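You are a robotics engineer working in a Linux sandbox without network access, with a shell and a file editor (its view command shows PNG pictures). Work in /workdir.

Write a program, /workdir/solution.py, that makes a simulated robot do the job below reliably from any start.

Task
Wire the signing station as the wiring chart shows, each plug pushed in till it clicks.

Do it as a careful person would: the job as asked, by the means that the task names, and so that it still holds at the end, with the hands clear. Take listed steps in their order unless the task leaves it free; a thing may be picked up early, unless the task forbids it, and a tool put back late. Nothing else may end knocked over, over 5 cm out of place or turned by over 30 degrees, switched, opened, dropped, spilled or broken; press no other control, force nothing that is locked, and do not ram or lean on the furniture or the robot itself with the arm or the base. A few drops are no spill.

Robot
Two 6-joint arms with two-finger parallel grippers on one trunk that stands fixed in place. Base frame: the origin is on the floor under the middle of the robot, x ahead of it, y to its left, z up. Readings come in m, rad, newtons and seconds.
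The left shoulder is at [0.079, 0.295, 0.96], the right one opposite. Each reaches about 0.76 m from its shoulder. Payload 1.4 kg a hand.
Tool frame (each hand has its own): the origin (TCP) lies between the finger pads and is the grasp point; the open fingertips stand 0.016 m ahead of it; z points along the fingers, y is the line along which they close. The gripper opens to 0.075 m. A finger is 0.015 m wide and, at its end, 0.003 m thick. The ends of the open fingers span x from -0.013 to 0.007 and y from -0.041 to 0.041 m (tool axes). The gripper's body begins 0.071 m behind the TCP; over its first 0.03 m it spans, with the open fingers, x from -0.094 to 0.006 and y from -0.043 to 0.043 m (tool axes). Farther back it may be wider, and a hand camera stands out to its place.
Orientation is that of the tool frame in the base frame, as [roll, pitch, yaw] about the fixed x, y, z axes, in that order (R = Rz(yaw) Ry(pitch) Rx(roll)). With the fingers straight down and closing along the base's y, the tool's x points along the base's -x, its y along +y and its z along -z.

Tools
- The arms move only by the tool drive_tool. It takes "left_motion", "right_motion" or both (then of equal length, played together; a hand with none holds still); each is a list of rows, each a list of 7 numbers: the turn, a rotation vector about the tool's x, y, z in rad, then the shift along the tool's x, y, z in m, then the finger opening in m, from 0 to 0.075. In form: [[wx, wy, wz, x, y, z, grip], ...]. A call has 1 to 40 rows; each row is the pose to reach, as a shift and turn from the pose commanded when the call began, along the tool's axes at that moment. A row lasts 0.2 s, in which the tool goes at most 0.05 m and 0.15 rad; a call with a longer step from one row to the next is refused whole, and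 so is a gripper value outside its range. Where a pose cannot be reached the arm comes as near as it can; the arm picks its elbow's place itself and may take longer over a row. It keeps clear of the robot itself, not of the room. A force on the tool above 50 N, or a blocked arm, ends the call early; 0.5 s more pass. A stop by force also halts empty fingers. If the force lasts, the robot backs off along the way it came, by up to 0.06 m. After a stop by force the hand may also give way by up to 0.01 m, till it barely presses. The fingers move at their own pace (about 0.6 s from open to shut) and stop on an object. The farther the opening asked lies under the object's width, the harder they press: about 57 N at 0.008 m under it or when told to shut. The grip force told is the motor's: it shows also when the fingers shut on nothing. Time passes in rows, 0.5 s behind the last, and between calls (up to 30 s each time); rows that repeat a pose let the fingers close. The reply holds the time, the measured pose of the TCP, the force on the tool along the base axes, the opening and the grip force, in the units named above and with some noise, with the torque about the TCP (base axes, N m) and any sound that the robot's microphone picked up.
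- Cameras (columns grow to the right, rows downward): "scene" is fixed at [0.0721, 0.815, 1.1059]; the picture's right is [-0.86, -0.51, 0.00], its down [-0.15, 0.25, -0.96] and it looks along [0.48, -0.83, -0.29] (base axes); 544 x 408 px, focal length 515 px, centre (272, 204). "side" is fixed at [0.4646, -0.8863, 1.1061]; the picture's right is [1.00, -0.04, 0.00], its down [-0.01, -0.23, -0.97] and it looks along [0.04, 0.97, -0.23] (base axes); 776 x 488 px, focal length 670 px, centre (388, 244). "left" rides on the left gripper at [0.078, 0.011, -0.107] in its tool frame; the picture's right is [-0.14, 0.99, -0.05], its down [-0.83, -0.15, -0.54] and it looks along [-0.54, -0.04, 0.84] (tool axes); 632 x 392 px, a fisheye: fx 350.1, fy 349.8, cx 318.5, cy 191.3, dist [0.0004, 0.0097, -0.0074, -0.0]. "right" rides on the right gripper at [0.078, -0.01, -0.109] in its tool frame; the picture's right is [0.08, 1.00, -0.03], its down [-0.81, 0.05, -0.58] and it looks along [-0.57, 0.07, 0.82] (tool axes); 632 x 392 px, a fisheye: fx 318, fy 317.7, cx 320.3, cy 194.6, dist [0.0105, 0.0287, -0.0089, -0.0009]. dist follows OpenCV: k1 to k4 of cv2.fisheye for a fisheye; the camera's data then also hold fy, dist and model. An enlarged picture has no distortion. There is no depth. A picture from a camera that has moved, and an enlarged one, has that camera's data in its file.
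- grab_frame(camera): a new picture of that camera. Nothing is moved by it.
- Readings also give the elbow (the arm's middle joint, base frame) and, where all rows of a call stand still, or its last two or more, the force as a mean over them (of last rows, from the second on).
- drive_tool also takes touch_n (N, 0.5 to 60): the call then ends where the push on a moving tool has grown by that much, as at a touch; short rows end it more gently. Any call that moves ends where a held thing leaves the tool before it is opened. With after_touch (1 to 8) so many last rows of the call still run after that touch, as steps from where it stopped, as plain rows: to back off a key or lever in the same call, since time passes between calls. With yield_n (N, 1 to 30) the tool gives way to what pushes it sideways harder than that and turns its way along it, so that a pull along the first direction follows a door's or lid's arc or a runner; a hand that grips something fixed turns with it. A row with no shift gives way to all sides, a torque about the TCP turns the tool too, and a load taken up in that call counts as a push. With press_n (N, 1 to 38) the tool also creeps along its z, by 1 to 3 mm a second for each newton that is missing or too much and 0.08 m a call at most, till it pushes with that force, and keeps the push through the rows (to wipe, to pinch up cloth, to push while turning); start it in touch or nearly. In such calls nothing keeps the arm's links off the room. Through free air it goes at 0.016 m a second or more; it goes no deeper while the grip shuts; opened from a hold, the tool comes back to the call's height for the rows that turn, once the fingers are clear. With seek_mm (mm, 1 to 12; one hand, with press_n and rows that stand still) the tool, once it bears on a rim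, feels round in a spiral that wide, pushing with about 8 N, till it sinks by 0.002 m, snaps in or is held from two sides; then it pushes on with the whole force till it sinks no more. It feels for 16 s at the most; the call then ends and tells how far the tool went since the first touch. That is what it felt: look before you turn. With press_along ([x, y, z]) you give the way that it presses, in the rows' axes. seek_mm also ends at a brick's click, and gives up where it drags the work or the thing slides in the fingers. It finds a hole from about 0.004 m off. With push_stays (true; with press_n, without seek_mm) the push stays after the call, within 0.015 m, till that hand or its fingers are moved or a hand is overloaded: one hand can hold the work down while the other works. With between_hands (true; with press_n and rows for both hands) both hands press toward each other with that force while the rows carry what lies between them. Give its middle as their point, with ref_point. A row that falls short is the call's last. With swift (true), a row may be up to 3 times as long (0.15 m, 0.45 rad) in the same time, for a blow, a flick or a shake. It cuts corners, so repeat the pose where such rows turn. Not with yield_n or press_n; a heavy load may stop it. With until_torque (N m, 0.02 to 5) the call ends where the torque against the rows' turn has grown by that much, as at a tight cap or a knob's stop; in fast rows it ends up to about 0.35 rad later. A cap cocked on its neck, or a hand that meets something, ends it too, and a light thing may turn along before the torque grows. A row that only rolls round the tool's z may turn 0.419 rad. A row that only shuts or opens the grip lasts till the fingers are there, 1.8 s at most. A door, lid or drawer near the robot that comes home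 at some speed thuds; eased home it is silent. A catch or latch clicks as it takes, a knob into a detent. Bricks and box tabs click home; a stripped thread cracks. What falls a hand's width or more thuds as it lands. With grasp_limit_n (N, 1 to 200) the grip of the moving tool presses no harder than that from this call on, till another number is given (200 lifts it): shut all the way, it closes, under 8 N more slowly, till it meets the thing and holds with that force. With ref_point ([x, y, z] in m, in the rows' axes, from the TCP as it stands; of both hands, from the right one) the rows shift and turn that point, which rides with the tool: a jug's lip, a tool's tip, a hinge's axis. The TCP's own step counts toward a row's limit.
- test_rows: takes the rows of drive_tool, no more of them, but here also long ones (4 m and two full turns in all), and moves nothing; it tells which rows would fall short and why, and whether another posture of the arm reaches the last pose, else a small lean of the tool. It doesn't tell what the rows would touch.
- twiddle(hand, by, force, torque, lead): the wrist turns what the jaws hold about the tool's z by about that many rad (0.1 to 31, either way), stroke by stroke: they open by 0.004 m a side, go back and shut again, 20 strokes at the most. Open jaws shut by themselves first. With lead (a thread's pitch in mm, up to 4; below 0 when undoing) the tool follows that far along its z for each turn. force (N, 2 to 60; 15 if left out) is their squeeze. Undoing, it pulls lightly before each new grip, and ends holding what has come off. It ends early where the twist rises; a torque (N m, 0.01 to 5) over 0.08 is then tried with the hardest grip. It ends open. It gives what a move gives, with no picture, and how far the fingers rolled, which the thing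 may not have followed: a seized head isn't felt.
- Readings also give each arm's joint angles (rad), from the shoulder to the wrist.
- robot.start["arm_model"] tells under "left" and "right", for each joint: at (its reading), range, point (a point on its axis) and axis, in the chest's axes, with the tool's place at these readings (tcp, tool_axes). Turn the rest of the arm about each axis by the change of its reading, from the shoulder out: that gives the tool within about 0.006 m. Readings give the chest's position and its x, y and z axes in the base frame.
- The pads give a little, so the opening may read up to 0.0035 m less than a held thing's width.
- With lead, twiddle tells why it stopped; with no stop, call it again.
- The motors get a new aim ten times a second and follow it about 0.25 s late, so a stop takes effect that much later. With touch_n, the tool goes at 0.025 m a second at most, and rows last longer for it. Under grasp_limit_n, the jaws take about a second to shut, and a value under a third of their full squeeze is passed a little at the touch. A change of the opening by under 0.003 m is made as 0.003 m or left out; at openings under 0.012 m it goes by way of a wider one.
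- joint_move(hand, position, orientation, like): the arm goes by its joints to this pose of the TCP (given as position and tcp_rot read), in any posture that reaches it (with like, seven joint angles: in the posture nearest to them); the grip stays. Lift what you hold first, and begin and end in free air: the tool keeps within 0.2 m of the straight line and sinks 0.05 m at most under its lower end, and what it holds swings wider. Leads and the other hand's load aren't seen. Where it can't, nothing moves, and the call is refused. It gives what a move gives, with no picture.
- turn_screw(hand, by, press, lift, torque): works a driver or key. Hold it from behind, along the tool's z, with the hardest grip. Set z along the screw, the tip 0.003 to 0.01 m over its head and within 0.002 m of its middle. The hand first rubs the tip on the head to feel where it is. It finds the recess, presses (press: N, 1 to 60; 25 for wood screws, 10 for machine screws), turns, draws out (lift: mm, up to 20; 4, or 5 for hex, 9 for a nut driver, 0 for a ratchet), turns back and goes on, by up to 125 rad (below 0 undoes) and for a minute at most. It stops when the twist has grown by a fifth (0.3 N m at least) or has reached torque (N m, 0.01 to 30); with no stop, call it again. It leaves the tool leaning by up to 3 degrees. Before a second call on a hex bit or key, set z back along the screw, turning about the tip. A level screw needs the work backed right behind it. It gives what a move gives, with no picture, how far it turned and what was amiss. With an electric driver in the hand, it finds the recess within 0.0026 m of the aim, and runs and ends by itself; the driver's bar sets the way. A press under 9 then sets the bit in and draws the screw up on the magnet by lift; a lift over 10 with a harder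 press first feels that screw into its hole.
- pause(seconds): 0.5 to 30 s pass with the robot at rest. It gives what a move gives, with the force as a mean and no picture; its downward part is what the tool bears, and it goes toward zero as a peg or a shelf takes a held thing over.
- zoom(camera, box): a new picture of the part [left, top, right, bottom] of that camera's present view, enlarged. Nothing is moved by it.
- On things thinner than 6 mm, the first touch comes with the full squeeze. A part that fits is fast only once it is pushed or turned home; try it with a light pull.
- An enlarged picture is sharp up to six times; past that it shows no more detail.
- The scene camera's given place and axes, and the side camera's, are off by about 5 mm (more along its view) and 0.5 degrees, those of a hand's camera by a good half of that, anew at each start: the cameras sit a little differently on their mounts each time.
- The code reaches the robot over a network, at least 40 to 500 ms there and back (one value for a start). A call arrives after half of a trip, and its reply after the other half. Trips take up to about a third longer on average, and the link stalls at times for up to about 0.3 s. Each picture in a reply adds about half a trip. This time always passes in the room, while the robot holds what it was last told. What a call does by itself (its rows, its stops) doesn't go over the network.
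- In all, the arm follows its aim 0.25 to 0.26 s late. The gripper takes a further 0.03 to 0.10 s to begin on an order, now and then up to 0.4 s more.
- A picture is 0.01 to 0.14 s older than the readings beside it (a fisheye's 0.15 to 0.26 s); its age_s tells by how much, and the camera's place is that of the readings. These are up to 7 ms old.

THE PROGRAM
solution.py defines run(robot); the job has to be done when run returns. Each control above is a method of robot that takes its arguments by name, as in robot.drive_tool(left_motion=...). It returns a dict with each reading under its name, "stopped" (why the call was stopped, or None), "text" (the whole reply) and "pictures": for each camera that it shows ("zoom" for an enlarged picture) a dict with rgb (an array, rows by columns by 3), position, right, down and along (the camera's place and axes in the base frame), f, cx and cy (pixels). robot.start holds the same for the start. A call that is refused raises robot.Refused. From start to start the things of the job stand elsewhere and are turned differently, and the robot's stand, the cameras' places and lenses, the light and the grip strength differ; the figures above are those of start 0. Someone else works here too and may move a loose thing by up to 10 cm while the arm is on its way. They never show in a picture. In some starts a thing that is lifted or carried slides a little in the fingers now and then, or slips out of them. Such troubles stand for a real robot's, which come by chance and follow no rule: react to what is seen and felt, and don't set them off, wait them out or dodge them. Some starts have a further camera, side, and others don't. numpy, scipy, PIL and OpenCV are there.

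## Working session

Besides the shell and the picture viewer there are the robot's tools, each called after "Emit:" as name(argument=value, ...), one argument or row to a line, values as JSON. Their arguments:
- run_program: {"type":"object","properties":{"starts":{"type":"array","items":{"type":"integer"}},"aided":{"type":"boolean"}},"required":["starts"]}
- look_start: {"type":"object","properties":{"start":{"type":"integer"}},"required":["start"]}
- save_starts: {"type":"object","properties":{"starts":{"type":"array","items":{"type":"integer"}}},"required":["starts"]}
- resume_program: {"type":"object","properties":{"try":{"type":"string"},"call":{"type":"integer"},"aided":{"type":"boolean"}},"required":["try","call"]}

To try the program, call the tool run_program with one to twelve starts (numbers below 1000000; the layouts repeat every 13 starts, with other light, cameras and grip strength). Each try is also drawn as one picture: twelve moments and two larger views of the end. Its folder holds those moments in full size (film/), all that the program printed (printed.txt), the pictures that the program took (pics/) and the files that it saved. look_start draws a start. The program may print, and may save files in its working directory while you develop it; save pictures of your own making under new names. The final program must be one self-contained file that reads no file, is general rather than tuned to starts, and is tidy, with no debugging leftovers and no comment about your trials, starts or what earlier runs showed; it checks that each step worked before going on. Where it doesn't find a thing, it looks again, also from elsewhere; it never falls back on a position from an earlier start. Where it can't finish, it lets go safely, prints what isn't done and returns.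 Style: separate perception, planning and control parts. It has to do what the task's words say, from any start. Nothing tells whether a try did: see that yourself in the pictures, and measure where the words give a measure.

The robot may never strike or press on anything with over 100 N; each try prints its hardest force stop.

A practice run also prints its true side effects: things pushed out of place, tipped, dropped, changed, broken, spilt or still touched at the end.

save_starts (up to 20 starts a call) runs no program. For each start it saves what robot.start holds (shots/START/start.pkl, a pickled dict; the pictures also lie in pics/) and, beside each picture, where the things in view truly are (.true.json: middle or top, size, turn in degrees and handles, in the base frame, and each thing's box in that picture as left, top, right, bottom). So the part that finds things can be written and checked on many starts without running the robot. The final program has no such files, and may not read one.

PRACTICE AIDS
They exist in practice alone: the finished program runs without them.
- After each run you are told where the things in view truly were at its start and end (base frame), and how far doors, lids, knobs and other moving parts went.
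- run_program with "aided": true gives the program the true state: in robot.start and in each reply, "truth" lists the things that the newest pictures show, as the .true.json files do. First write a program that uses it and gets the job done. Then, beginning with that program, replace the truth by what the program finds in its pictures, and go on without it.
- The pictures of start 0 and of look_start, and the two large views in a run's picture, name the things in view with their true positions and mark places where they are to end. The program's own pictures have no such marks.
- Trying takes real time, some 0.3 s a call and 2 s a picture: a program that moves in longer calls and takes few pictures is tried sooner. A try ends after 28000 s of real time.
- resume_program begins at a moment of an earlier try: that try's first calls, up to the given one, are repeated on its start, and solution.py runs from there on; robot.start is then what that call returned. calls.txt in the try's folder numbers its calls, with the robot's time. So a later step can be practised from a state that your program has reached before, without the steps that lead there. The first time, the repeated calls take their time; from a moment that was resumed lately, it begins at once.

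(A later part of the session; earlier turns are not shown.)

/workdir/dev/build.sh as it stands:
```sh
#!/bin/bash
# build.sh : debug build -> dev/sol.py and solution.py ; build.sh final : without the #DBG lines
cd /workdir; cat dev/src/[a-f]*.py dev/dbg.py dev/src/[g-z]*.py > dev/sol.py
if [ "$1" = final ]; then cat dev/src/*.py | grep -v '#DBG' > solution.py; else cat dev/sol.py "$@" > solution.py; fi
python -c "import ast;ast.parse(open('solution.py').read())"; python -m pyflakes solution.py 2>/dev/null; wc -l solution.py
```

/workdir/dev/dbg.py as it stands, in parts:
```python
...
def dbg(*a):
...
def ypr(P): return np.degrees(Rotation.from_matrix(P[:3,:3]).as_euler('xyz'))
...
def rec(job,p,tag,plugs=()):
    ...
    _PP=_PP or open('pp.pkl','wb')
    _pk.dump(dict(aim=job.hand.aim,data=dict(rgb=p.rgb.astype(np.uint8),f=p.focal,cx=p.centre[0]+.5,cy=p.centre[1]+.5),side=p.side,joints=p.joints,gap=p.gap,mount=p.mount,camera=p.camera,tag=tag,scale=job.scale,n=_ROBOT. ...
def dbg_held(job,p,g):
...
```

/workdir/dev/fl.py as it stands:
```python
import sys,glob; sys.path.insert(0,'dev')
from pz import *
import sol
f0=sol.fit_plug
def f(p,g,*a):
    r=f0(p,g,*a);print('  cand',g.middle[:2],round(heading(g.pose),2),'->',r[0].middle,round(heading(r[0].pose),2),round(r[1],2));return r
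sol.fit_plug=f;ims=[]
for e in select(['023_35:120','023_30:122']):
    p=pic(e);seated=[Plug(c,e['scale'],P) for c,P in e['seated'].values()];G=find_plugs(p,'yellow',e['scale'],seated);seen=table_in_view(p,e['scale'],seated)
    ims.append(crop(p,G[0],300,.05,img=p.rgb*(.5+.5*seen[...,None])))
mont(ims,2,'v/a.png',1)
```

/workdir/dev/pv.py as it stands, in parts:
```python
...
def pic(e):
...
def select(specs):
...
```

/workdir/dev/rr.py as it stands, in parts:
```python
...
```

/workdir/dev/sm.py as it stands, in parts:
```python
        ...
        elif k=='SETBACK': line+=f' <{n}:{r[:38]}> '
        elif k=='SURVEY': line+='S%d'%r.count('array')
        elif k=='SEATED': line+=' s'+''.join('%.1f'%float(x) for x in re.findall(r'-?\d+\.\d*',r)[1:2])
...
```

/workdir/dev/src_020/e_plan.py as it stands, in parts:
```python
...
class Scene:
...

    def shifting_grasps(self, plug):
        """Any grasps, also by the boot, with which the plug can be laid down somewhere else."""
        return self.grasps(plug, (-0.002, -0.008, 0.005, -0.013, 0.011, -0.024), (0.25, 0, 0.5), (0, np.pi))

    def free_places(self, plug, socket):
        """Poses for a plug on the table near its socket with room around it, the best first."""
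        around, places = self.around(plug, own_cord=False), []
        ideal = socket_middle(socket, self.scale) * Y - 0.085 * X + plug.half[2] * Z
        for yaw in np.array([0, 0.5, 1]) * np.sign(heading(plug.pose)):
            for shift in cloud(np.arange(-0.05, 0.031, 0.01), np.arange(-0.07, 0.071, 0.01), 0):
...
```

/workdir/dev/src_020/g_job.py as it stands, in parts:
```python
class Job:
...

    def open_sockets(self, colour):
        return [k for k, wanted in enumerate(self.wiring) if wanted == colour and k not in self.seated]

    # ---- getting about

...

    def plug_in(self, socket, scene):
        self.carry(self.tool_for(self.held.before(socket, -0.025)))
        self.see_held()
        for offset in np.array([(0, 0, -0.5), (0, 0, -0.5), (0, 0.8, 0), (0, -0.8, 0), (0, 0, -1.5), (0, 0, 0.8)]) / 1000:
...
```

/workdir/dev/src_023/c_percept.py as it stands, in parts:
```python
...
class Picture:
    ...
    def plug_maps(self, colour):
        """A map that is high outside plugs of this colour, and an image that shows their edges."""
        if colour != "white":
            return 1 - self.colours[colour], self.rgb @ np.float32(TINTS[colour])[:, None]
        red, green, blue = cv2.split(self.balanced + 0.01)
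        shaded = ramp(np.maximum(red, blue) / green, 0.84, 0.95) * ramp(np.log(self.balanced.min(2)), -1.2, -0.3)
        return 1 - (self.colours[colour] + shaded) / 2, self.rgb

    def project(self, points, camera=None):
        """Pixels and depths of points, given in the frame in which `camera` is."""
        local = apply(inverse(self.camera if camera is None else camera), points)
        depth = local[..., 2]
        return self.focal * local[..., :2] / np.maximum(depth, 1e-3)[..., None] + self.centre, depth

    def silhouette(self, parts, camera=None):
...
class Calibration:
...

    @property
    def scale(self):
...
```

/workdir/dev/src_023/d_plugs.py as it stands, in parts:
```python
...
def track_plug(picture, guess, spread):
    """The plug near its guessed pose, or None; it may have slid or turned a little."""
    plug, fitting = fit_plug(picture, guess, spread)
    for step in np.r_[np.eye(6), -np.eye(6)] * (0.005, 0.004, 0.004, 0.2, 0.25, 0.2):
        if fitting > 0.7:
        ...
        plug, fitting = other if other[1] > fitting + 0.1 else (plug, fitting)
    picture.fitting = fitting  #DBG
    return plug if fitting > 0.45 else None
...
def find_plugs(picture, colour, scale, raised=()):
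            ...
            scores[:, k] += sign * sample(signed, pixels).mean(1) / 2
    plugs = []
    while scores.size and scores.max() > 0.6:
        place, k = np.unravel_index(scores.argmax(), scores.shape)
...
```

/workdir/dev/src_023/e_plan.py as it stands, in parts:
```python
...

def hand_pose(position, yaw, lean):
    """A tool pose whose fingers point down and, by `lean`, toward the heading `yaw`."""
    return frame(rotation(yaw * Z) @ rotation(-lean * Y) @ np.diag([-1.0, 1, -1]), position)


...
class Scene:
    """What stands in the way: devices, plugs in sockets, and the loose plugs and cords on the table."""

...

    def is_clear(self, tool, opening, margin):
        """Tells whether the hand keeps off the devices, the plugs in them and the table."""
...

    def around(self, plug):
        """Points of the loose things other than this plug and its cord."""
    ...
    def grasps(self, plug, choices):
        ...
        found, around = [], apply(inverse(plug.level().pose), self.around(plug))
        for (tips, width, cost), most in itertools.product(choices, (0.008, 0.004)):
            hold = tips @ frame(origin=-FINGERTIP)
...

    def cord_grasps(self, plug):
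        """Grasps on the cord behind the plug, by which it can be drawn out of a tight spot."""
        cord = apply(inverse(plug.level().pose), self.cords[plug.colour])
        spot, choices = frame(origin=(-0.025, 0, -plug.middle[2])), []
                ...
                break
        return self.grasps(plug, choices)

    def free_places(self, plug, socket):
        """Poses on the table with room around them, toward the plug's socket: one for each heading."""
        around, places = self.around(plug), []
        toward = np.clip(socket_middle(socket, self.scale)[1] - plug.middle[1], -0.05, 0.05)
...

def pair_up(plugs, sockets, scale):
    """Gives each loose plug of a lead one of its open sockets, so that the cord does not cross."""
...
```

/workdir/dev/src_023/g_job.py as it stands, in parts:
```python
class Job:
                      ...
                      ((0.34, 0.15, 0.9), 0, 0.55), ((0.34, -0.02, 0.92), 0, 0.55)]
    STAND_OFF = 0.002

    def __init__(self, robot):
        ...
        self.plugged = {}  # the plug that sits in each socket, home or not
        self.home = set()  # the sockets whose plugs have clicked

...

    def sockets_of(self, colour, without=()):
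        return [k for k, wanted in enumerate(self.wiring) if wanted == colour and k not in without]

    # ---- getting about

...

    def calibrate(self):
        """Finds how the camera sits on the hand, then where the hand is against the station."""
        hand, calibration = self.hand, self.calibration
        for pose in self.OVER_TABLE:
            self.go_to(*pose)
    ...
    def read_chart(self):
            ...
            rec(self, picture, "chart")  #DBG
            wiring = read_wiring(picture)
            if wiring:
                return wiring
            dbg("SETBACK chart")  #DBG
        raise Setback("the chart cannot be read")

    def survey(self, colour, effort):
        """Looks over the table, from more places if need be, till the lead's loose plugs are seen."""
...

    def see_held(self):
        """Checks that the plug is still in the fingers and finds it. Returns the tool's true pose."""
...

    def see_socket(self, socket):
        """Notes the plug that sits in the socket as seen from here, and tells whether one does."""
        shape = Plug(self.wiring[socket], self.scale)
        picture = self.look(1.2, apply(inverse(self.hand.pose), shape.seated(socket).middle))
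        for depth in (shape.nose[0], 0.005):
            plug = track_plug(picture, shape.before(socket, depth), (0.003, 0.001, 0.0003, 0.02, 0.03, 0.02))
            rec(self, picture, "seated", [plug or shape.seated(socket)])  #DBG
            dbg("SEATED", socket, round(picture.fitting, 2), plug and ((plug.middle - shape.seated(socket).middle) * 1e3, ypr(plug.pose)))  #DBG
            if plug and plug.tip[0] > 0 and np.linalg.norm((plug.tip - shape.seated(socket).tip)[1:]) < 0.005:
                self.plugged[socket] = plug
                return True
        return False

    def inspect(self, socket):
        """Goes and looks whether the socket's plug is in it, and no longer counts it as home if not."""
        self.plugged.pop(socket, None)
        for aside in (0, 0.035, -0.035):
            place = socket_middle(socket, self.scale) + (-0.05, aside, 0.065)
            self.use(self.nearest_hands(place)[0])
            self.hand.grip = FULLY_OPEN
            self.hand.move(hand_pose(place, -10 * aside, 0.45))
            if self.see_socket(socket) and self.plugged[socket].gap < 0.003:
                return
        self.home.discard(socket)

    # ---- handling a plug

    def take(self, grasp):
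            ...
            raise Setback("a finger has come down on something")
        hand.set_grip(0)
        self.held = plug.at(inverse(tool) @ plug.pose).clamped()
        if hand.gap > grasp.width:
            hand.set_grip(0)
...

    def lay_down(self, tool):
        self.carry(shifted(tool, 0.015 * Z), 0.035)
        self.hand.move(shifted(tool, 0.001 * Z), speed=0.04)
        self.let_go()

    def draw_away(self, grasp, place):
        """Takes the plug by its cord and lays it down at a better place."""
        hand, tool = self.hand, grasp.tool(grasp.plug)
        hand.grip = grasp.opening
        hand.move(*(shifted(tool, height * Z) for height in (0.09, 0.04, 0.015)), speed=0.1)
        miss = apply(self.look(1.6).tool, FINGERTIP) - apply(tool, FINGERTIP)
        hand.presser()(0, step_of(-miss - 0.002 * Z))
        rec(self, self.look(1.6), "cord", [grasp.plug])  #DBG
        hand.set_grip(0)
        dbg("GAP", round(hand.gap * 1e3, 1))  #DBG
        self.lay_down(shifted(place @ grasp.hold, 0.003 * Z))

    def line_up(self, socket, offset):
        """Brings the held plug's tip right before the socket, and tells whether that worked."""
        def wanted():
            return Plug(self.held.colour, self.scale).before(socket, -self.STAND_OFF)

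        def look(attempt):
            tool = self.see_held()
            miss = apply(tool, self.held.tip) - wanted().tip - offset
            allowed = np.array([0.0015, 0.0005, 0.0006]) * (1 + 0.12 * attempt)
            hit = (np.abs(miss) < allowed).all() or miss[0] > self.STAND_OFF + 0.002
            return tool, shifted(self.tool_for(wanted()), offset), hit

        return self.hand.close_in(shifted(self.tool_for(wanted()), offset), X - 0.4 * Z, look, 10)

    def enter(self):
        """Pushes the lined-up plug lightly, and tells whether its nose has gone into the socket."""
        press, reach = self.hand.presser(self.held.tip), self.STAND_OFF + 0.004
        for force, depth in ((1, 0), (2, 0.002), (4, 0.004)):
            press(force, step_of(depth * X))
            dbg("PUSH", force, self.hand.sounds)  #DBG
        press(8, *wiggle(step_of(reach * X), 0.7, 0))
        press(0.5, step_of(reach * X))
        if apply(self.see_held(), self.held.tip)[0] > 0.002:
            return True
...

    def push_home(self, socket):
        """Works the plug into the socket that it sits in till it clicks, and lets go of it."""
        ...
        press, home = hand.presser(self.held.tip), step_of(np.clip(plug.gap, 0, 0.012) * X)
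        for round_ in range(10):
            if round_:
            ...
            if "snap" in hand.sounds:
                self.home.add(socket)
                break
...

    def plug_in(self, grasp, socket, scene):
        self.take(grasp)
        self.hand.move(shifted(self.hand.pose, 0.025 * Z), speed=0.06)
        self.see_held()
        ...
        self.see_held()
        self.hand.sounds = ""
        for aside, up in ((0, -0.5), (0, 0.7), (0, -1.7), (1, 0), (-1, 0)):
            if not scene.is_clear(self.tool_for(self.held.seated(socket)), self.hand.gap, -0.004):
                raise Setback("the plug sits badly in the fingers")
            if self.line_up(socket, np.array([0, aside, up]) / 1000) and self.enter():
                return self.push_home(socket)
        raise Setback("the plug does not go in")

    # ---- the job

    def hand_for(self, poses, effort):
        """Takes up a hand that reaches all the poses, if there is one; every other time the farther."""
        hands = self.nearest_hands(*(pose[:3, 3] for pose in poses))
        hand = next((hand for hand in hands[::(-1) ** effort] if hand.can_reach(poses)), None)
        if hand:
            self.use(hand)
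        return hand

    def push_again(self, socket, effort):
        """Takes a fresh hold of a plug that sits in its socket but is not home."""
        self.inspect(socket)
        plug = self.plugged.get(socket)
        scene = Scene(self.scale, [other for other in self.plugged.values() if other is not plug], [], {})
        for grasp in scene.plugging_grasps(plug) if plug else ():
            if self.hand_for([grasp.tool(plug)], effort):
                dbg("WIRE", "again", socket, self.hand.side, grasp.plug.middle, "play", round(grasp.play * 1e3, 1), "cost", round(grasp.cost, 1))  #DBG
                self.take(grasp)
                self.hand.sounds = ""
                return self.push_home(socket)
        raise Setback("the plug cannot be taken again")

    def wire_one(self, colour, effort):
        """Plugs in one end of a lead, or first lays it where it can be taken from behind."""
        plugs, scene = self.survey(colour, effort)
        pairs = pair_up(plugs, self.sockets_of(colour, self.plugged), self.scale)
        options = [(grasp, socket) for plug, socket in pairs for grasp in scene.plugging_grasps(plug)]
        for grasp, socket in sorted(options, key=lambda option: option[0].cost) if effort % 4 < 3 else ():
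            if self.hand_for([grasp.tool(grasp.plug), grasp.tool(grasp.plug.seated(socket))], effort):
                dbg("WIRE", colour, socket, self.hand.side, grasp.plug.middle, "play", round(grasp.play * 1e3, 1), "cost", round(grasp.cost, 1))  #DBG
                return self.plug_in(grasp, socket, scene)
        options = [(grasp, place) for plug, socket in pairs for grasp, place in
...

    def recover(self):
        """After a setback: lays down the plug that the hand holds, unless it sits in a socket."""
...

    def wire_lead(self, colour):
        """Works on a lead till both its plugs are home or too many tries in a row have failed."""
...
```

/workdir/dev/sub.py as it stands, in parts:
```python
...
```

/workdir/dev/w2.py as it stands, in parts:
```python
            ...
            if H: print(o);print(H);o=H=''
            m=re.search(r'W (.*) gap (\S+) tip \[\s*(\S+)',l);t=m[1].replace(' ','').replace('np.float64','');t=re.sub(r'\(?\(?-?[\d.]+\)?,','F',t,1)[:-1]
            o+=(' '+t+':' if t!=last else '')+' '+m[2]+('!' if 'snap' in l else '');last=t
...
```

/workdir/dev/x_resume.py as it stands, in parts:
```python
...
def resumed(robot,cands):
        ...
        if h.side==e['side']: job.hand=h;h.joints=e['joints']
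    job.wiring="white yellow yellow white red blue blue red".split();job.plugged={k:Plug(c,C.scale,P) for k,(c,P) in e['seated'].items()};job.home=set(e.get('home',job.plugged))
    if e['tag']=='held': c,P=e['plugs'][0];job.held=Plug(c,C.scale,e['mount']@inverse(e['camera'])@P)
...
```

View /workdir/v/a.png

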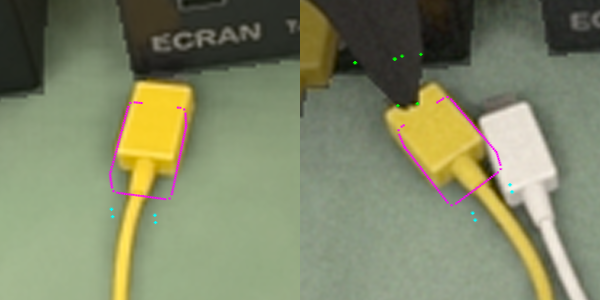

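```bash
cd /workdir && export OMP_NUM_THREADS=1 OPENBLAS_NUM_THREADS=1; python - <<'E'
import sys; sys.path.insert(0,'dev')
from sub import *
# ---- perception
cut('c_','        if colour != "white":\n            return 1 - self.colours','    def project','''        red, green, blue = cv2.split(self.balanced + 0.01)
        if colour == "white":
            shaded = ramp(np.maximum(red, blue) / green, 0.84, 0.95) * ramp(np.log(self.balanced.min(2) + 1e-3), -1.2, -0.3)
            detail = self.rgb
        else:
            shaded = ramp(tints(self.balanced)[colour] / (self.balanced.max(2) + 0.05), 0.2, 0.45)
            detail = self.rgb @ np.float32(TINTS[colour])[:, None]
        return 1 - (self.colours[colour] + shaded) / 2, detail

''')
cut('d_','    plug, fitting = fit_plug(picture, guess, spread)\n','    picture.fitting = fitting','''    plug, fitting = fit_plug(picture, guess, spread, (0.0015, 0.0012, 0.001))
    for step in np.r_[np.zeros((1, 6)), np.eye(6), -np.eye(6)] * (0.005, 0.004, 0.004, 0.2, 0.25, 0.2):
        enough, wider, better = (0.7, 2, 0.1) if step.any() else (0.85, 1, 0.03)
        if fitting > enough:
            break
        other = fit_plug(picture, guess.at(guess.pose @ nudged(np.eye(4), step)), wider * np.asarray(spread))
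        plug, fitting = other if other[1] > fitting + better else (plug, fitting)
''')
cut('d_','    plugs = []\n    while scores.size',None,'''    fits, plugs = [], []
    while scores.size and scores.max() > 0.6 and len(fits) < 12:
        place, k = np.unravel_index(scores.argmax(), scores.shape)
        plug, fitting = fit_plug(picture, shape.at(frame(rotation(yaws[k] * Z), places[place])),
                                 (0.004, 0.004, 0.001, 0.04, 0.04, 0.15))
        fits.append((fitting * scores.max() * (fitting > 0.5), plug))
        scores[np.ix_(np.linalg.norm(places - places[place], axis=1) < 0.012, np.cos(yaws - yaws[k]) > 0)] = 0
    for rating, plug in sorted(fits, key=lambda fit: -fit[0]):
        if rating and all((np.abs(apply(inverse(other.pose), plug.middle)) > (0.035, 0.012, 1)).any() for other in plugs):
            plugs.append(plug)
    return plugs


def find_cords(picture, scale, plugged, loose):
    """For each colour, points on top of the cord; from a plugged end it sinks down to the table."""
    around = np.ones((1 + int(0.015 * picture.focal),) * 2)
    seen = cv2.erode(table_in_view(picture, scale, [*plugged, *loose]), around)
    cords = {}
    for colour, tint in picture.colours.items():
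        places = cloud(np.arange(-0.4, 0, 0.002), np.arange(-0.55, 0.55, 0.002), 0)
        rise = sum(ramp(np.linalg.norm((places - end.middle)[:, :2], axis=1), 0.16, 0.05)
                   for end in plugged if end.colour == colour)
        places[:, 2] = np.clip(rise * SOCKET_HEIGHT, CORD_RADIUS, SOCKET_HEIGHT)
        cords[colour] = places[sample(tint * seen, picture.project(places)[0]) > 0.5] + CORD_RADIUS * Z
    return cords


''')
# ---- planning
cut('e_','    """What stands in the way','    def is_clear','''    """What stands in the way: the devices, the plugs in them, the loose plugs and the cords."""

    scale: float
    plugged: list
    loose: dict  # by the socket that each is meant for
    cords: dict  # by colour

    def first_to_plug(self, socket, wiring, left_out):
        """This socket, or one whose plug has to go first so that it does not end up under a lead."""
        ends = [k for k in self.loose if wiring[k] == wiring[socket]]
        places = [socket_middle(socket, self.scale)[1]]
        if np.ptp(lead_ends(socket, wiring)) < SHORT_LEAD:
            # A short lead hangs free between its ends, and its nearer plug would be shoved ahead.
            places = lead_ends(socket, wiring)
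            socket = max((k for k in ends if k == socket or k not in left_out), key=lambda k: self.loose[k].middle[0])
        for k, plug in self.loose.items():
            x, y, _ = plug.middle
            if k not in ends + left_out and x > -0.14 and min(places) - 0.037 < y < max(places) + 0.037:
                return self.first_to_plug(k, wiring, left_out + ends)
        return socket

''')
cut('e_','    def around(self','        for (tips, width, cost), most in','''    def is_way_clear(self, start, goal):
        """Tells whether the shut hand can go straight between two poses, also past the hanging cords."""
        cords = np.concatenate(list(self.cords.values()))
        hanging = cords[cords[:, 2] > 0.015]
        tools = (nudged(start, share * difference(goal, start)) for share in np.linspace(1, 0.2, 9))
        return all(self.is_clear(tool, 0.02, 0.002) and not in_fingers(apply(inverse(tool), hanging), 0.01, 0.005).any()
                   for tool in tools)

    def around(self, plug, own_cord):
        """Points of the other plugs and cords, and if asked for of this plug's own cord."""
        cords = [points for colour, points in self.cords.items() if own_cord or colour != plug.colour]
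        others = [other for other in (*self.plugged, *self.loose.values()) if other is not plug]
        return np.concatenate(cords + [filled(part for other in others for part in other.parts())])

    def grasps(self, plug, choices, own_cord=True):
        """The choices that leave the hand room, the best first.

        Each is a pose of the fingertips in the plug's frame, the width between them and a cost.
        """
        found, around = [], apply(inverse(plug.level().pose), self.around(plug, own_cord))
''')
cut('e_','    def cord_grasps','        cord = apply(','''    def shifting_grasps(self, plug):
        """Grasps on the plug or its cord, by which it can be laid at a better place."""
        choices = [(hand_pose((-0.003, 0, 0.002 - plug.half[2]), back, lean), 2 * plug.half[1], abs(lean) + back - 1)
                   for lean, back in itertools.product((0.1, 0.35, -0.25), (0, np.pi))]
        return sorted(self.grasps(plug, choices) + self.cord_grasps(plug), key=lambda grasp: grasp.cost)

    def cord_grasps(self, plug):
        """Grasps along the cord behind the plug."""
''')
sub('e_','''                break
        return self.grasps(plug, choices)''','''                break
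        return self.grasps(plug, choices, own_cord=False)''')
sub('e_','around, places = self.around(plug), []','around, places = self.around(plug, own_cord=False), []')
cut('e_','def pair_up',None,'''def lead_ends(socket, wiring):
    """Where along the row (y) the lead that belongs in this socket is to end."""
    return [socket_middle(k, 1)[1] for k, colour in enumerate(wiring) if colour == wiring[socket]]


def pair_up(plugs, sockets):
    """Gives the loose plugs of a lead its open sockets, so that the cord does not cross itself."""
    plugs = plugs[:len(sockets)]
    if len(plugs) == 2:
        leftward = Y + sum(plug.pose[:3, 1] for plug in plugs)
        return dict(zip(sockets, sorted(plugs, key=lambda plug: -plug.middle @ leftward)))
    return {min(sockets, key=lambda k: np.linalg.norm(socket_middle(k, 1) - plug.middle)): plug for plug in plugs}


''')
sub('e_','''======

\ndef hand_pose''','''======

SHORT_LEAD = 0.18

\ndef hand_pose''')
# ---- job
cut('g_','        self.home = set()','    @property','''        self.clicked = set()  # the sockets whose plugs were heard to click
        self.efforts = [0] * len(SOCKETS)  # how often each socket's plug has been worked on

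    @property
    def home(self):
        """The sockets whose plugs have clicked and were last seen fully in."""
        return {k for k, plug in self.plugged.items() if k in self.clicked and plug.gap < 0.003}

''')
cut('g_','    def sockets_of','    # ---- getting','''    def open_sockets(self, colour):
        return [k for k, wanted in enumerate(self.wiring) if wanted == colour and k not in self.plugged]

''')
cut('g_','    def survey(','    def see_held','''    def survey(self, socket, effort):
        """Looks over the table, from more places if need be, till this lead's loose plugs are seen."""
        sockets, plugged, scene = self.open_sockets(self.wiring[socket]), list(self.plugged.values()), None
        middle = np.mean([socket_middle(k, self.scale)[1] for k in sockets])
        views = [(-0.13, 0, 0), (-0.15, 0.09, -0.4), (-0.15, -0.09, 0.4), (-0.2, 0.15, 0), (-0.2, -0.15, 0)]
        for x, y, yaw in np.roll(views, -(effort // 2), 0):
            place = np.array([x, np.clip(middle + y, -0.33, 0.33), 0.17])
            self.use(self.nearest_hands(place)[0])
            self.hand.move(hand_pose(place, yaw, 0.1))
            picture, loose = self.look(2.2, (0.015, 0, 0.03)), {}
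            for colour in filter(self.open_sockets, KINDS):
                loose |= pair_up(find_plugs(picture, colour, self.scale, plugged), self.open_sockets(colour))
            rec(self, picture, "survey", sorted(loose.values(), key=lambda g: g is not loose.get(socket)))  #DBG
            dbg("SURVEY", socket, sum(k in loose for k in sockets), {k: np.r_[g.middle[:2], heading(g.pose)].round(3).tolist() for k, g in loose.items()})  #DBG
            if socket in loose:
                scene = Scene(self.scale, plugged, loose, find_cords(picture, self.scale, plugged, loose.values()))
            if all(k in loose for k in sockets):
                break
        if not scene:
            raise Setback("the plug is not found on the table")
        return scene

''')
cut('g_','    def see_socket','    # ---- handling','''    def see_socket(self, socket):
        """Notes the plug that sits in the socket, if any. Tells whether it is plainly full or empty."""
        shape = Plug(self.wiring[socket], self.scale).seated(socket)
        picture = self.look(1.2, apply(inverse(self.hand.pose), shape.middle))
        for depth in (shape.nose[0], 0.005):
            plug = track_plug(picture, shape.before(socket, depth), (0.003, 0.001, 0.0003, 0.02, 0.03, 0.02))
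            rec(self, picture, "seated", [plug or shape])  #DBG
            dbg("SEATED", socket, round(picture.fitting, 2), plug and ((plug.middle - shape.middle) * 1e3, ypr(plug.pose)))  #DBG
            if plug and plug.tip[0] > 0 and np.linalg.norm((plug.tip - shape.tip)[1:]) < 0.005:
                self.plugged[socket] = plug
                return plug.gap < 0.003
        return socket in picture.sockets

    def inspect(self, socket):
        """Goes and looks at a socket, from more sides if it is in doubt."""
        self.plugged.pop(socket, None)
        for aside in (0, 0.035, -0.035):
            place = socket_middle(socket, self.scale) + (-0.05, aside, 0.065)
            self.use(self.nearest_hands(place)[0])
            self.hand.move(hand_pose(place, -10 * aside, 0.45))
            if self.see_socket(socket):
                break

''')
cut('g_','    def lay_down','    def push_home','''    def lay_down(self, tool):
        self.hand.move(shifted(tool, 0.012 * Z), speed=0.07)
        self.hand.move(shifted(tool, 0.001 * Z), speed=0.04)
        self.let_go()

    def shift(self, grasp, goal):
        """Takes hold of a plug or its cord and draws it, just over the table, to a better place."""
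        hand, tool = self.hand, grasp.tool(grasp.plug)
        hand.grip = grasp.opening
        hand.move(*(shifted(tool, height * Z) for height in (0.09, 0.04, 0.017)), speed=0.1)
        miss = apply(self.look(1.6).tool, FINGERTIP) - apply(tool, FINGERTIP)
        hand.presser()(0, step_of(-miss * (X + Y)), step_of(-miss - 0.002 * Z))
        rec(self, self.look(1.6), "cord", [grasp.plug])  #DBG
        hand.set_grip(0)
        dbg("GAP", round(hand.gap * 1e3, 1))  #DBG
        if not 0.0005 < hand.gap < grasp.width + 0.003:
            raise Setback("the fingers have not closed on the lead alone")
        hand.move(shifted(hand.pose, 0.012 * Z), speed=0.06)
        self.lay_down(shifted(goal, 0.001 * Z))

    def line_up(self, socket, offset):
        """Brings the held plug's tip right before the socket. Returns where the tip is, or None."""
        wanted, tip = self.held.before(socket, -self.STAND_OFF), None

        def look(attempt):
            nonlocal tip
            tool = self.see_held()
            tip = apply(tool, self.held.tip)
            allowed = np.array([0.0015, 0.0005, 0.0006]) * (1 + 0.12 * attempt)
            hit = (np.abs(tip - wanted.tip - offset) < allowed).all() or tip[0] > 0.002
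            return tool, shifted(self.tool_for(wanted), offset), hit

        hit = self.hand.close_in(shifted(self.tool_for(wanted), offset), X - 0.4 * Z, look, 10)
        return tip if hit else None

    def enter(self, socket, tip):
        """Pushes the lined-up plug lightly, and tells whether its nose has gone into the socket."""
        press, touch = self.hand.presser(self.held.tip), max(0.001 - tip[0], 0)
        for force, depth in ((0, 0), (1, 0.001), (4, 0.003)):
            step = step_of((touch + depth) * X)
            press(force, step)
            dbg("PUSH", force, self.hand.sounds)  #DBG
        for round_, force in enumerate((8, 12, 15)):
            press(force, *wiggle(step, 0.7, round_))
            press(0.5, step)
            depth, aside, up = apply(self.see_held(), self.held.tip) - socket_middle(socket, self.scale)
            if "snap" in self.hand.sounds or depth > 0.0025 and np.hypot(aside, up) < 0.0035:
                return True
            if np.hypot(aside, up) > 0.002:
                break
        dbg("MISSED")  #DBG
        press(0, step_of(0 * X))
        press(-1.5, step_of(-0.005 * X))
        return False

''')
sub('g_','self.home.add(socket)','self.clicked.add(socket)')
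sub('g_','for round_ in range(10):','for round_ in range(4 if socket in self.clicked else 10):')
cut('g_','''        self.hand.sounds = ""
        for aside, up''','    def recover','''        self.hand.sounds = ""
        self.clicked.discard(socket)
        for aside, up in ((0, 0), (0, -1.2), (0, 1.2), (1, 0), (-1, 0)):
            if not scene.is_clear(self.tool_for(self.held.seated(socket)), self.hand.gap, -0.004):
                raise Setback("the plug sits badly in the fingers")
            tip = self.line_up(socket, np.array([0, aside, up]) / 1000)
            if tip is None:
                raise Setback("the plug cannot be lined up with its socket")
            if self.enter(socket, tip):
                return self.push_home(socket)
        raise Setback("the plug does not go in")

    # ---- the job

    def first_in_reach(self, options, socket, effort):
        """Takes up a hand, now and then the farther one, and returns the first option that it reaches.

        `options` is a function that gives pairs of a grasp and the tool pose to take it to.
        """
        for best, _ in itertools.islice(options(), 1):
            hands = self.nearest_hands(best.plug.middle, socket_middle(socket, self.scale))
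            for hand in hands[::-1] if effort % 4 == 2 else hands:
                self.use(hand)
                for grasp, goal in itertools.islice(options(), 50):
                    tool = grasp.tool(grasp.plug)
                    if hand.can_reach([shifted(tool, (-0.012, 0, z)) for z in (0.09, 0.015)] + [tool, goal]):
                        return grasp, goal
        return None, None

    def wire(self, socket, effort, plug, scene):
        """Plugs a plug in, pushes it again, or lays it where it can be taken from behind."""
        def plugging():
            return ((grasp, grasp.tool(plug.seated(socket))) for grasp in scene.plugging_grasps(plug))

        if effort % 4 < 3 or socket in self.plugged:
            grasp, _ = self.first_in_reach(plugging, socket, effort)
            if grasp:
                dbg("WIRE", "again" if socket in self.plugged else plug.colour, socket, self.hand.side, plug.middle, "play", round(grasp.play * 1e3, 1), "cost", round(grasp.cost, 1))  #DBG
                self.take(grasp)
                return self.push_home(socket) if socket in self.plugged else self.plug_in(socket, scene)
        if socket not in self.plugged:
            grasp, goal = self.first_in_reach(lambda: scene.shifts(plug, socket), socket, 0)
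            if grasp:
                dbg("SHIFT", plug.colour, socket, self.hand.side, plug.middle, "play", round(grasp.play * 1e3, 1), "cost", round(grasp.cost, 1), plug.middle[:2], (goal @ inverse(grasp.hold))[:2, 3])  #DBG
                return self.shift(grasp, goal)
        raise Setback("the plug cannot be reached")

    def work_on(self, socket, may_wait=True):
        """Makes one try at a socket's plug, or at another plug that has to go before it."""
        effort = self.efforts[socket]
        self.efforts[socket] += 1
        if effort:
            self.inspect(socket)
        if socket in self.home:
            return
        if socket in self.plugged:
            others = [plug for k, plug in self.plugged.items() if k != socket]
            return self.wire(socket, effort, self.plugged[socket], Scene(self.scale, others, {}, {}))
        scene = self.survey(socket, effort)
        first = scene.first_to_plug(socket, self.wiring, [k for k in scene.loose if self.efforts[k] >= 3])
        if may_wait and first != socket:
            self.efforts[socket] = effort
            return self.work_on(first, may_wait=False)
        self.wire(socket, effort, scene.loose[socket], scene)

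''')
sub('g_','''    def plug_in(self, grasp, socket, scene):
        self.take(grasp)
''','''    def plug_in(self, socket, scene):
        """Lifts the held plug off the table, finds the socket with it and pushes it home."""
''')
sub('g_','''        self.hand.sounds = ""
        self.clicked''','''        self.clicked''')
sub('g_','''        hand.set_grip(0)
        self.held = plug.at(inverse(tool) @ plug.pose).clamped()
''','''        hand.set_grip(0)
        self.held, hand.sounds = plug.at(inverse(tool) @ plug.pose).clamped(), ""
''')
cut('g_','    def wire_lead','@_wrap','''    def attempt(self, step, *arguments, tries=1):
        """Runs a step, clearing up after each setback, and tells whether it worked."""
        for _ in range(tries):
            try:
                step(*arguments)
                return True
            except Setback as setback:
                dbg("SETBACK", setback)  #DBG
                self.trouble = str(setback)
                self.recover()
        return False

    def wire_station(self):
        """Plugs in the short, inner leads first, then looks all sockets over and mends what is amiss."""
        order = sorted(range(len(SOCKETS)),
                       key=lambda k: (np.ptp(lead_ends(k, self.wiring)), abs(socket_middle(k, 1)[1])))

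        def left():
            return [k for k in order if k not in self.home and self.efforts[k] < self.MOST_EFFORTS]

        while left():
            while left():
                self.attempt(self.work_on, min(left(), key=lambda k: self.efforts[k] // 3))
            for socket in range(len(SOCKETS)):
                self.attempt(self.inspect, socket, tries=2)

    def run(self):
        try:
            self.hand = self.hands[-1]
            if all(self.attempt(self.calibrate, hand, tries=2) for hand in self.hands):
                if self.attempt(self.read_chart, tries=2):
                    self.wire_station()
        finally:
            self.recover()
            self.attempt(self.use, None, tries=2)
        missing = [f"the {colour} plug in socket {k + 1} from the left"
                   for k, colour in enumerate(self.wiring) if k not in self.home]
        if missing or not self.wiring:
            print(f"Not done: {', '.join(missing) or 'all of the wiring'}. Last setback: {self.trouble}.")
        else:
            print("All plugs have clicked home.")


''')
sub('g_','    STAND_OFF = 0.002\n','    STAND_OFF = 0.0015\n    MOST_EFFORTS = 9\n')
sub('g_','''has been worked on
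''','''has been worked on
        self.trouble = "none"  # the last setback
''')
sub('g_','''    def calibrate(self):
        """Finds how the camera sits on the hand, then where the hand is against the station."""
        hand, calibration = self.hand, self.calibration
''','''    def calibrate(self, hand):
        """Finds how the camera sits on the hand, then where the hand is against the station."""
        calibration = self.calibration
        self.use(hand)
''')
sub('g_','''            wiring = read_wiring(picture)
            if wiring:
                return wiring
''','''            self.wiring = read_wiring(picture) or []
            if self.wiring:
                return
''')
sub('e_','''    def free_places''','''    def shifts(self, plug, socket):
        """Pairs of a grasp and the tool pose that lays the plug down at a better place, the best first."""
        for grasp, place in itertools.product(self.shifting_grasps(plug), self.free_places(plug, socket)):
            if self.is_way_clear(shifted(grasp.tool(plug), 0.012 * Z), shifted(place @ grasp.hold, 0.006 * Z)):
                yield grasp, place @ grasp.hold

    def free_places''')
sub('dev/dbg.py','home=set(job.home)','clicked=set(job.clicked)')
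sub('dev/x_resume.py',"job.home=set(e.get('home',job.plugged))","job.clicked=set(e.get('clicked',job.plugged))")
sub('dev/sm.py',"'S%d'%r.count('array')","'S%s:%s '%tuple(r.split()[:2])")
sub('dev/en.py','PUSH 1','PUSH 0');sub('dev/en2.py','PUSH 1','PUSH 0')
E
dev/build.sh
cat > dev/sv.py <<'E'
# sv.py sel... : offline survey + plan
import sys,glob; sys.path.insert(0,'dev')
from pv import *
W="white yellow yellow white red blue blue red".split()
def scene_of(e):
    p=pic(e);s=e['scale'];pl={k:Plug(c,s,P) for k,(c,P) in e['seated'].items()};loose={}
    for c in KINDS:
        op=[k for k in range(8) if W[k]==c and k not in pl]
        if op: loose|=pair_up(find_plugs(p,c,s,list(pl.values())),op)
    return p,Scene(s,list(pl.values()),loose,find_cords(p,s,pl.values(),loose.values()))
if __name__=='__main__':
  for e in select(sys.argv[1:]):
    t=time.time();p,S=scene_of(e);k=next(k for k in (2,1,5,6,4,7,3,0) if k in S.loose);k2=S.first_to_plug(k,W,[]);g=S.loose[k2];G=S.plugging_grasps(g);t1=time.time();sh=next(S.shifts(g,k2),None)
    print(e['run'][-2:],e['n'],list(S.loose),k,k2,g.middle[:2],round(heading(g.pose),2),[(round(x.play*1e3,1),round(x.cost,1)) for x in G[:1]],sh and ('shift',sh[0].hold[:2,3],round(sh[0].cost,1),(sh[1]@inverse(sh[0].hold))[:2,3]),'%.1f %.1f'%(t1-t,time.time()-t1))
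E
python dev/sv.py 023_35:120 023_30:89,122,270-277 023_36:87,310-318 023_31:91,270-280,1125-1130 | sed 's/np.float64//g;s/array//g'
```

```text
1655 solution.py
35 120 [0, 3, 4, 2] 2 2 [-0.026  0.092] -0.26 [((8.0), (-0.8))] None 0.6 0.2
30 89 [0, 3, 4, 1, 2] 2 3 [-0.043  0.113] 0.31 [((8.0), (-0.8))] ('shift', ([-0.008,  0.   ]), -1.5, ([-0.085,  0.063])) 0.8 0.2
30 122 [3, 4, 2] 2 3 [-0.043  0.112] 0.3 [] ('shift', ([-0.083, -0.008]), 2.5, ([-0.085,  0.062])) 0.5 0.2
36 87 [0, 3, 4, 1, 2] 2 3 [-0.084  0.061] -0.27 [((8.0), (-0.8))] ('shift', ([-0.005,  0.   ]), -1.7, ([-0.085,  0.024])) 0.8 0.2Traceback (most recent call last):
  File "/workdir/dev/sv.py", line 13, in <module>
    t=time.time();p,S=scene_of(e);k=next(k for k in (2,1,5,6,4,7,3,0) if k in S.loose);k2=S.first_to_plug(k,W,[]);g=S.loose[k2];G=S.plugging_grasps(g);t1=time.time();sh=next(S.shifts(g,k2),None)
                                    ~~~~^^^^^^^^^^^^^^^^^^^^^^^^^^^^^^^^^^^^^^^^^^^^^^
StopIteration
```

```bash
cd /workdir && export OMP_NUM_THREADS=1 OPENBLAS_NUM_THREADS=1; python - <<'E'
import sys; sys.path.insert(0,'dev')
from sub import *
cut('d_','        rise = sum(','        places[:, 2]','''        raised, lying = ([np.linalg.norm((places - end.middle)[:, :2], axis=1) for end in ends if end.colour == colour]
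                         for ends in (plugged, loose))
        rise = ramp(np.array(raised), 0.16, 0.05).sum(0) * ramp(np.array(lying), 0.04, 0.1).prod(0)
''')
sub('e_','def is_way_clear(self, start, goal):','def is_way_clear(self, plug, start, goal):')
sub('e_','''        cords = np.concatenate(list(self.cords.values()))
        hanging = cords[cords[:, 2] > 0.015]
''','''        around = self.around(plug, own_cord=False)
        hanging = around[around[:, 2] > 0.017]
''')
sub('e_','self.is_way_clear(shifted','self.is_way_clear(plug, shifted')
sub('dev/sv.py','p,S=scene_of(e);k=next',"p,S=scene_of(e)\n    if not S.loose: print(e['run'],e['n'],e['tag'],'none');continue\n    k=next")
sub('dev/sv.py',"    t=time.time();p,S","    if e['tag']!='survey': continue\n    t=time.time();p,S")
E
dev/build.sh; python dev/sv.py 023_35:120 023_30:270-277 023_36:310-318 023_31:91,270-280,1125-1130 | sed 's/np.float64//g;s/array//g'; cat > dev/sv2.py <<'E'
import sys,glob; sys.path.insert(0,'dev')
from sv import *
n=0
for d in sorted(glob.glob('runs/02[23]_*')):
  for e in select([d[5:]+':survey']):
    if e['n']>400: break
    p,S=scene_of(e);old=[Plug(c,e['scale'],P) for c,P in e['plugs']];new=list(S.loose.values());n+=len(new)
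    same=lambda a,b:a.colour==b.colour and np.linalg.norm(a.tip-b.tip)<.004
    f=lambda g:f'{g.colour} {g.middle[0]:.3f} {g.middle[1]:.3f} {heading(g.pose):.1f}'
    A=[f(a) for a in old if not any(same(a,b) for b in new)];B=[f(b) for b in new if not any(same(a,b) for a in old)]
    if A or B: print(d[-2:],e['n'],'cam %.2f'%p.camera[1,3],'old',A,'new',B)
print(n)
E
python dev/sv2.py
```

```text
1656 solution.py
35 120 [0, 3, 4, 2] 2 2 [-0.026  0.092] -0.26 [((8.0), (-0.8))] ('shift', ([-0.008,  0.   ]), -1.5, ([-0.085,  0.071])) 0.6 0.2
36 318 [3] 3 3 [-0.083  0.061] -0.21 [] ('shift', ([-0.053, -0.002]), 0.4, ([-0.085,  0.024])) 0.3 0.4
31 91 [0, 3, 4, 1, 2] 2 4 [-0.065  0.009] 0.01 [((8.0), (-0.8))] ('shift', ([-0.005,  0.   ]), -1.7, ([-0.085, -0.024])) 0.8 0.2
31 276 [7] 7 7 [-0.177 -0.303] -0.47 [((8.0), (-0.8))] ('shift', ([-0.005,  0.   ]), -1.7, ([-0.085, -0.307])) 0.3 0.3
31 1130 [3] 3 3 [-0.072  0.098] -0.01 [] ('shift', ([-0.062, -0.011]), 1.1, ([-0.085,  0.018])) 0.2 0.3
27 18 cam -0.13 old ['yellow -0.045 0.202 3.1'] new ['yellow -0.036 0.201 -0.1']
30 122 cam 0.08 old ['yellow -0.040 0.135 -2.5'] new ['yellow -0.033 0.140 0.6']
30 125 cam 0.08 old ['yellow -0.040 0.135 -2.5'] new ['yellow -0.033 0.140 0.6']
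35 51 cam -0.19 old [] new ['yellow -0.087 0.145 -0.0']
35 120 cam 0.07 old ['yellow -0.035 0.095 2.9'] new ['yellow -0.026 0.092 -0.3']
35 123 cam 0.07 old ['yellow -0.035 0.095 2.9'] new ['yellow -0.025 0.093 -0.3']
36 18 cam -0.14 old ['yellow -0.144 0.145 -3.0'] new ['yellow -0.133 0.146 0.1']
37 84 cam 0.13 old ['yellow -0.040 0.202 -3.0'] new ['yellow -0.030 0.203 0.1']
37 245 cam 0.17 old ['white -0.140 0.021 -0.1'] new ['white -0.148 0.022 -0.1']
422
```

```bash
cd /workdir && export OMP_NUM_THREADS=1 OPENBLAS_NUM_THREADS=1; dev/lg.sh '^\[24[6-9]\] TAKE' runs/023_start37; sed -i "s/\['023_35:120','023_30:122'\]/['023_37:245']/; s/'yellow'/'white'/" dev/fl.py; python dev/fl.py
```

```text
== runs/023_start37
[248] TAKE 40 1.0 miss [-0.0 -0.0 -2.2] at [-76.5 260.2 6.8] [-0.7 0.5 -41.4] [1.3 -0.6 1.2]
  cand [-0.076  0.258] -0.79 -> [-0.076  0.26   0.005] -0.72 0.96
  cand [-0.142  0.022] 0.0 -> [-0.14   0.021  0.006] -0.11 0.71
  cand [-0.088  0.272] 2.2 -> [-0.081  0.27   0.005] 2.1 0.44
  cand [-0.16   0.026] 2.67 -> [-0.159  0.025  0.005] 2.68 0.22
  cand [-0.154  0.022] -0.16 -> [-0.148  0.022  0.006] -0.12 1.0
  cand [-0.078  0.264] 2.36 -> [-0.075  0.26   0.005] 2.41 0.87
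  cand [-0.066  0.25 ] -0.63 -> [-0.07   0.255  0.006] -0.72 0.67
```

```bash
cd /workdir && dev/build.sh && ls runs | tail -3
```

```text
1656 solution.py
023_start36
023_start37
023_start38
```

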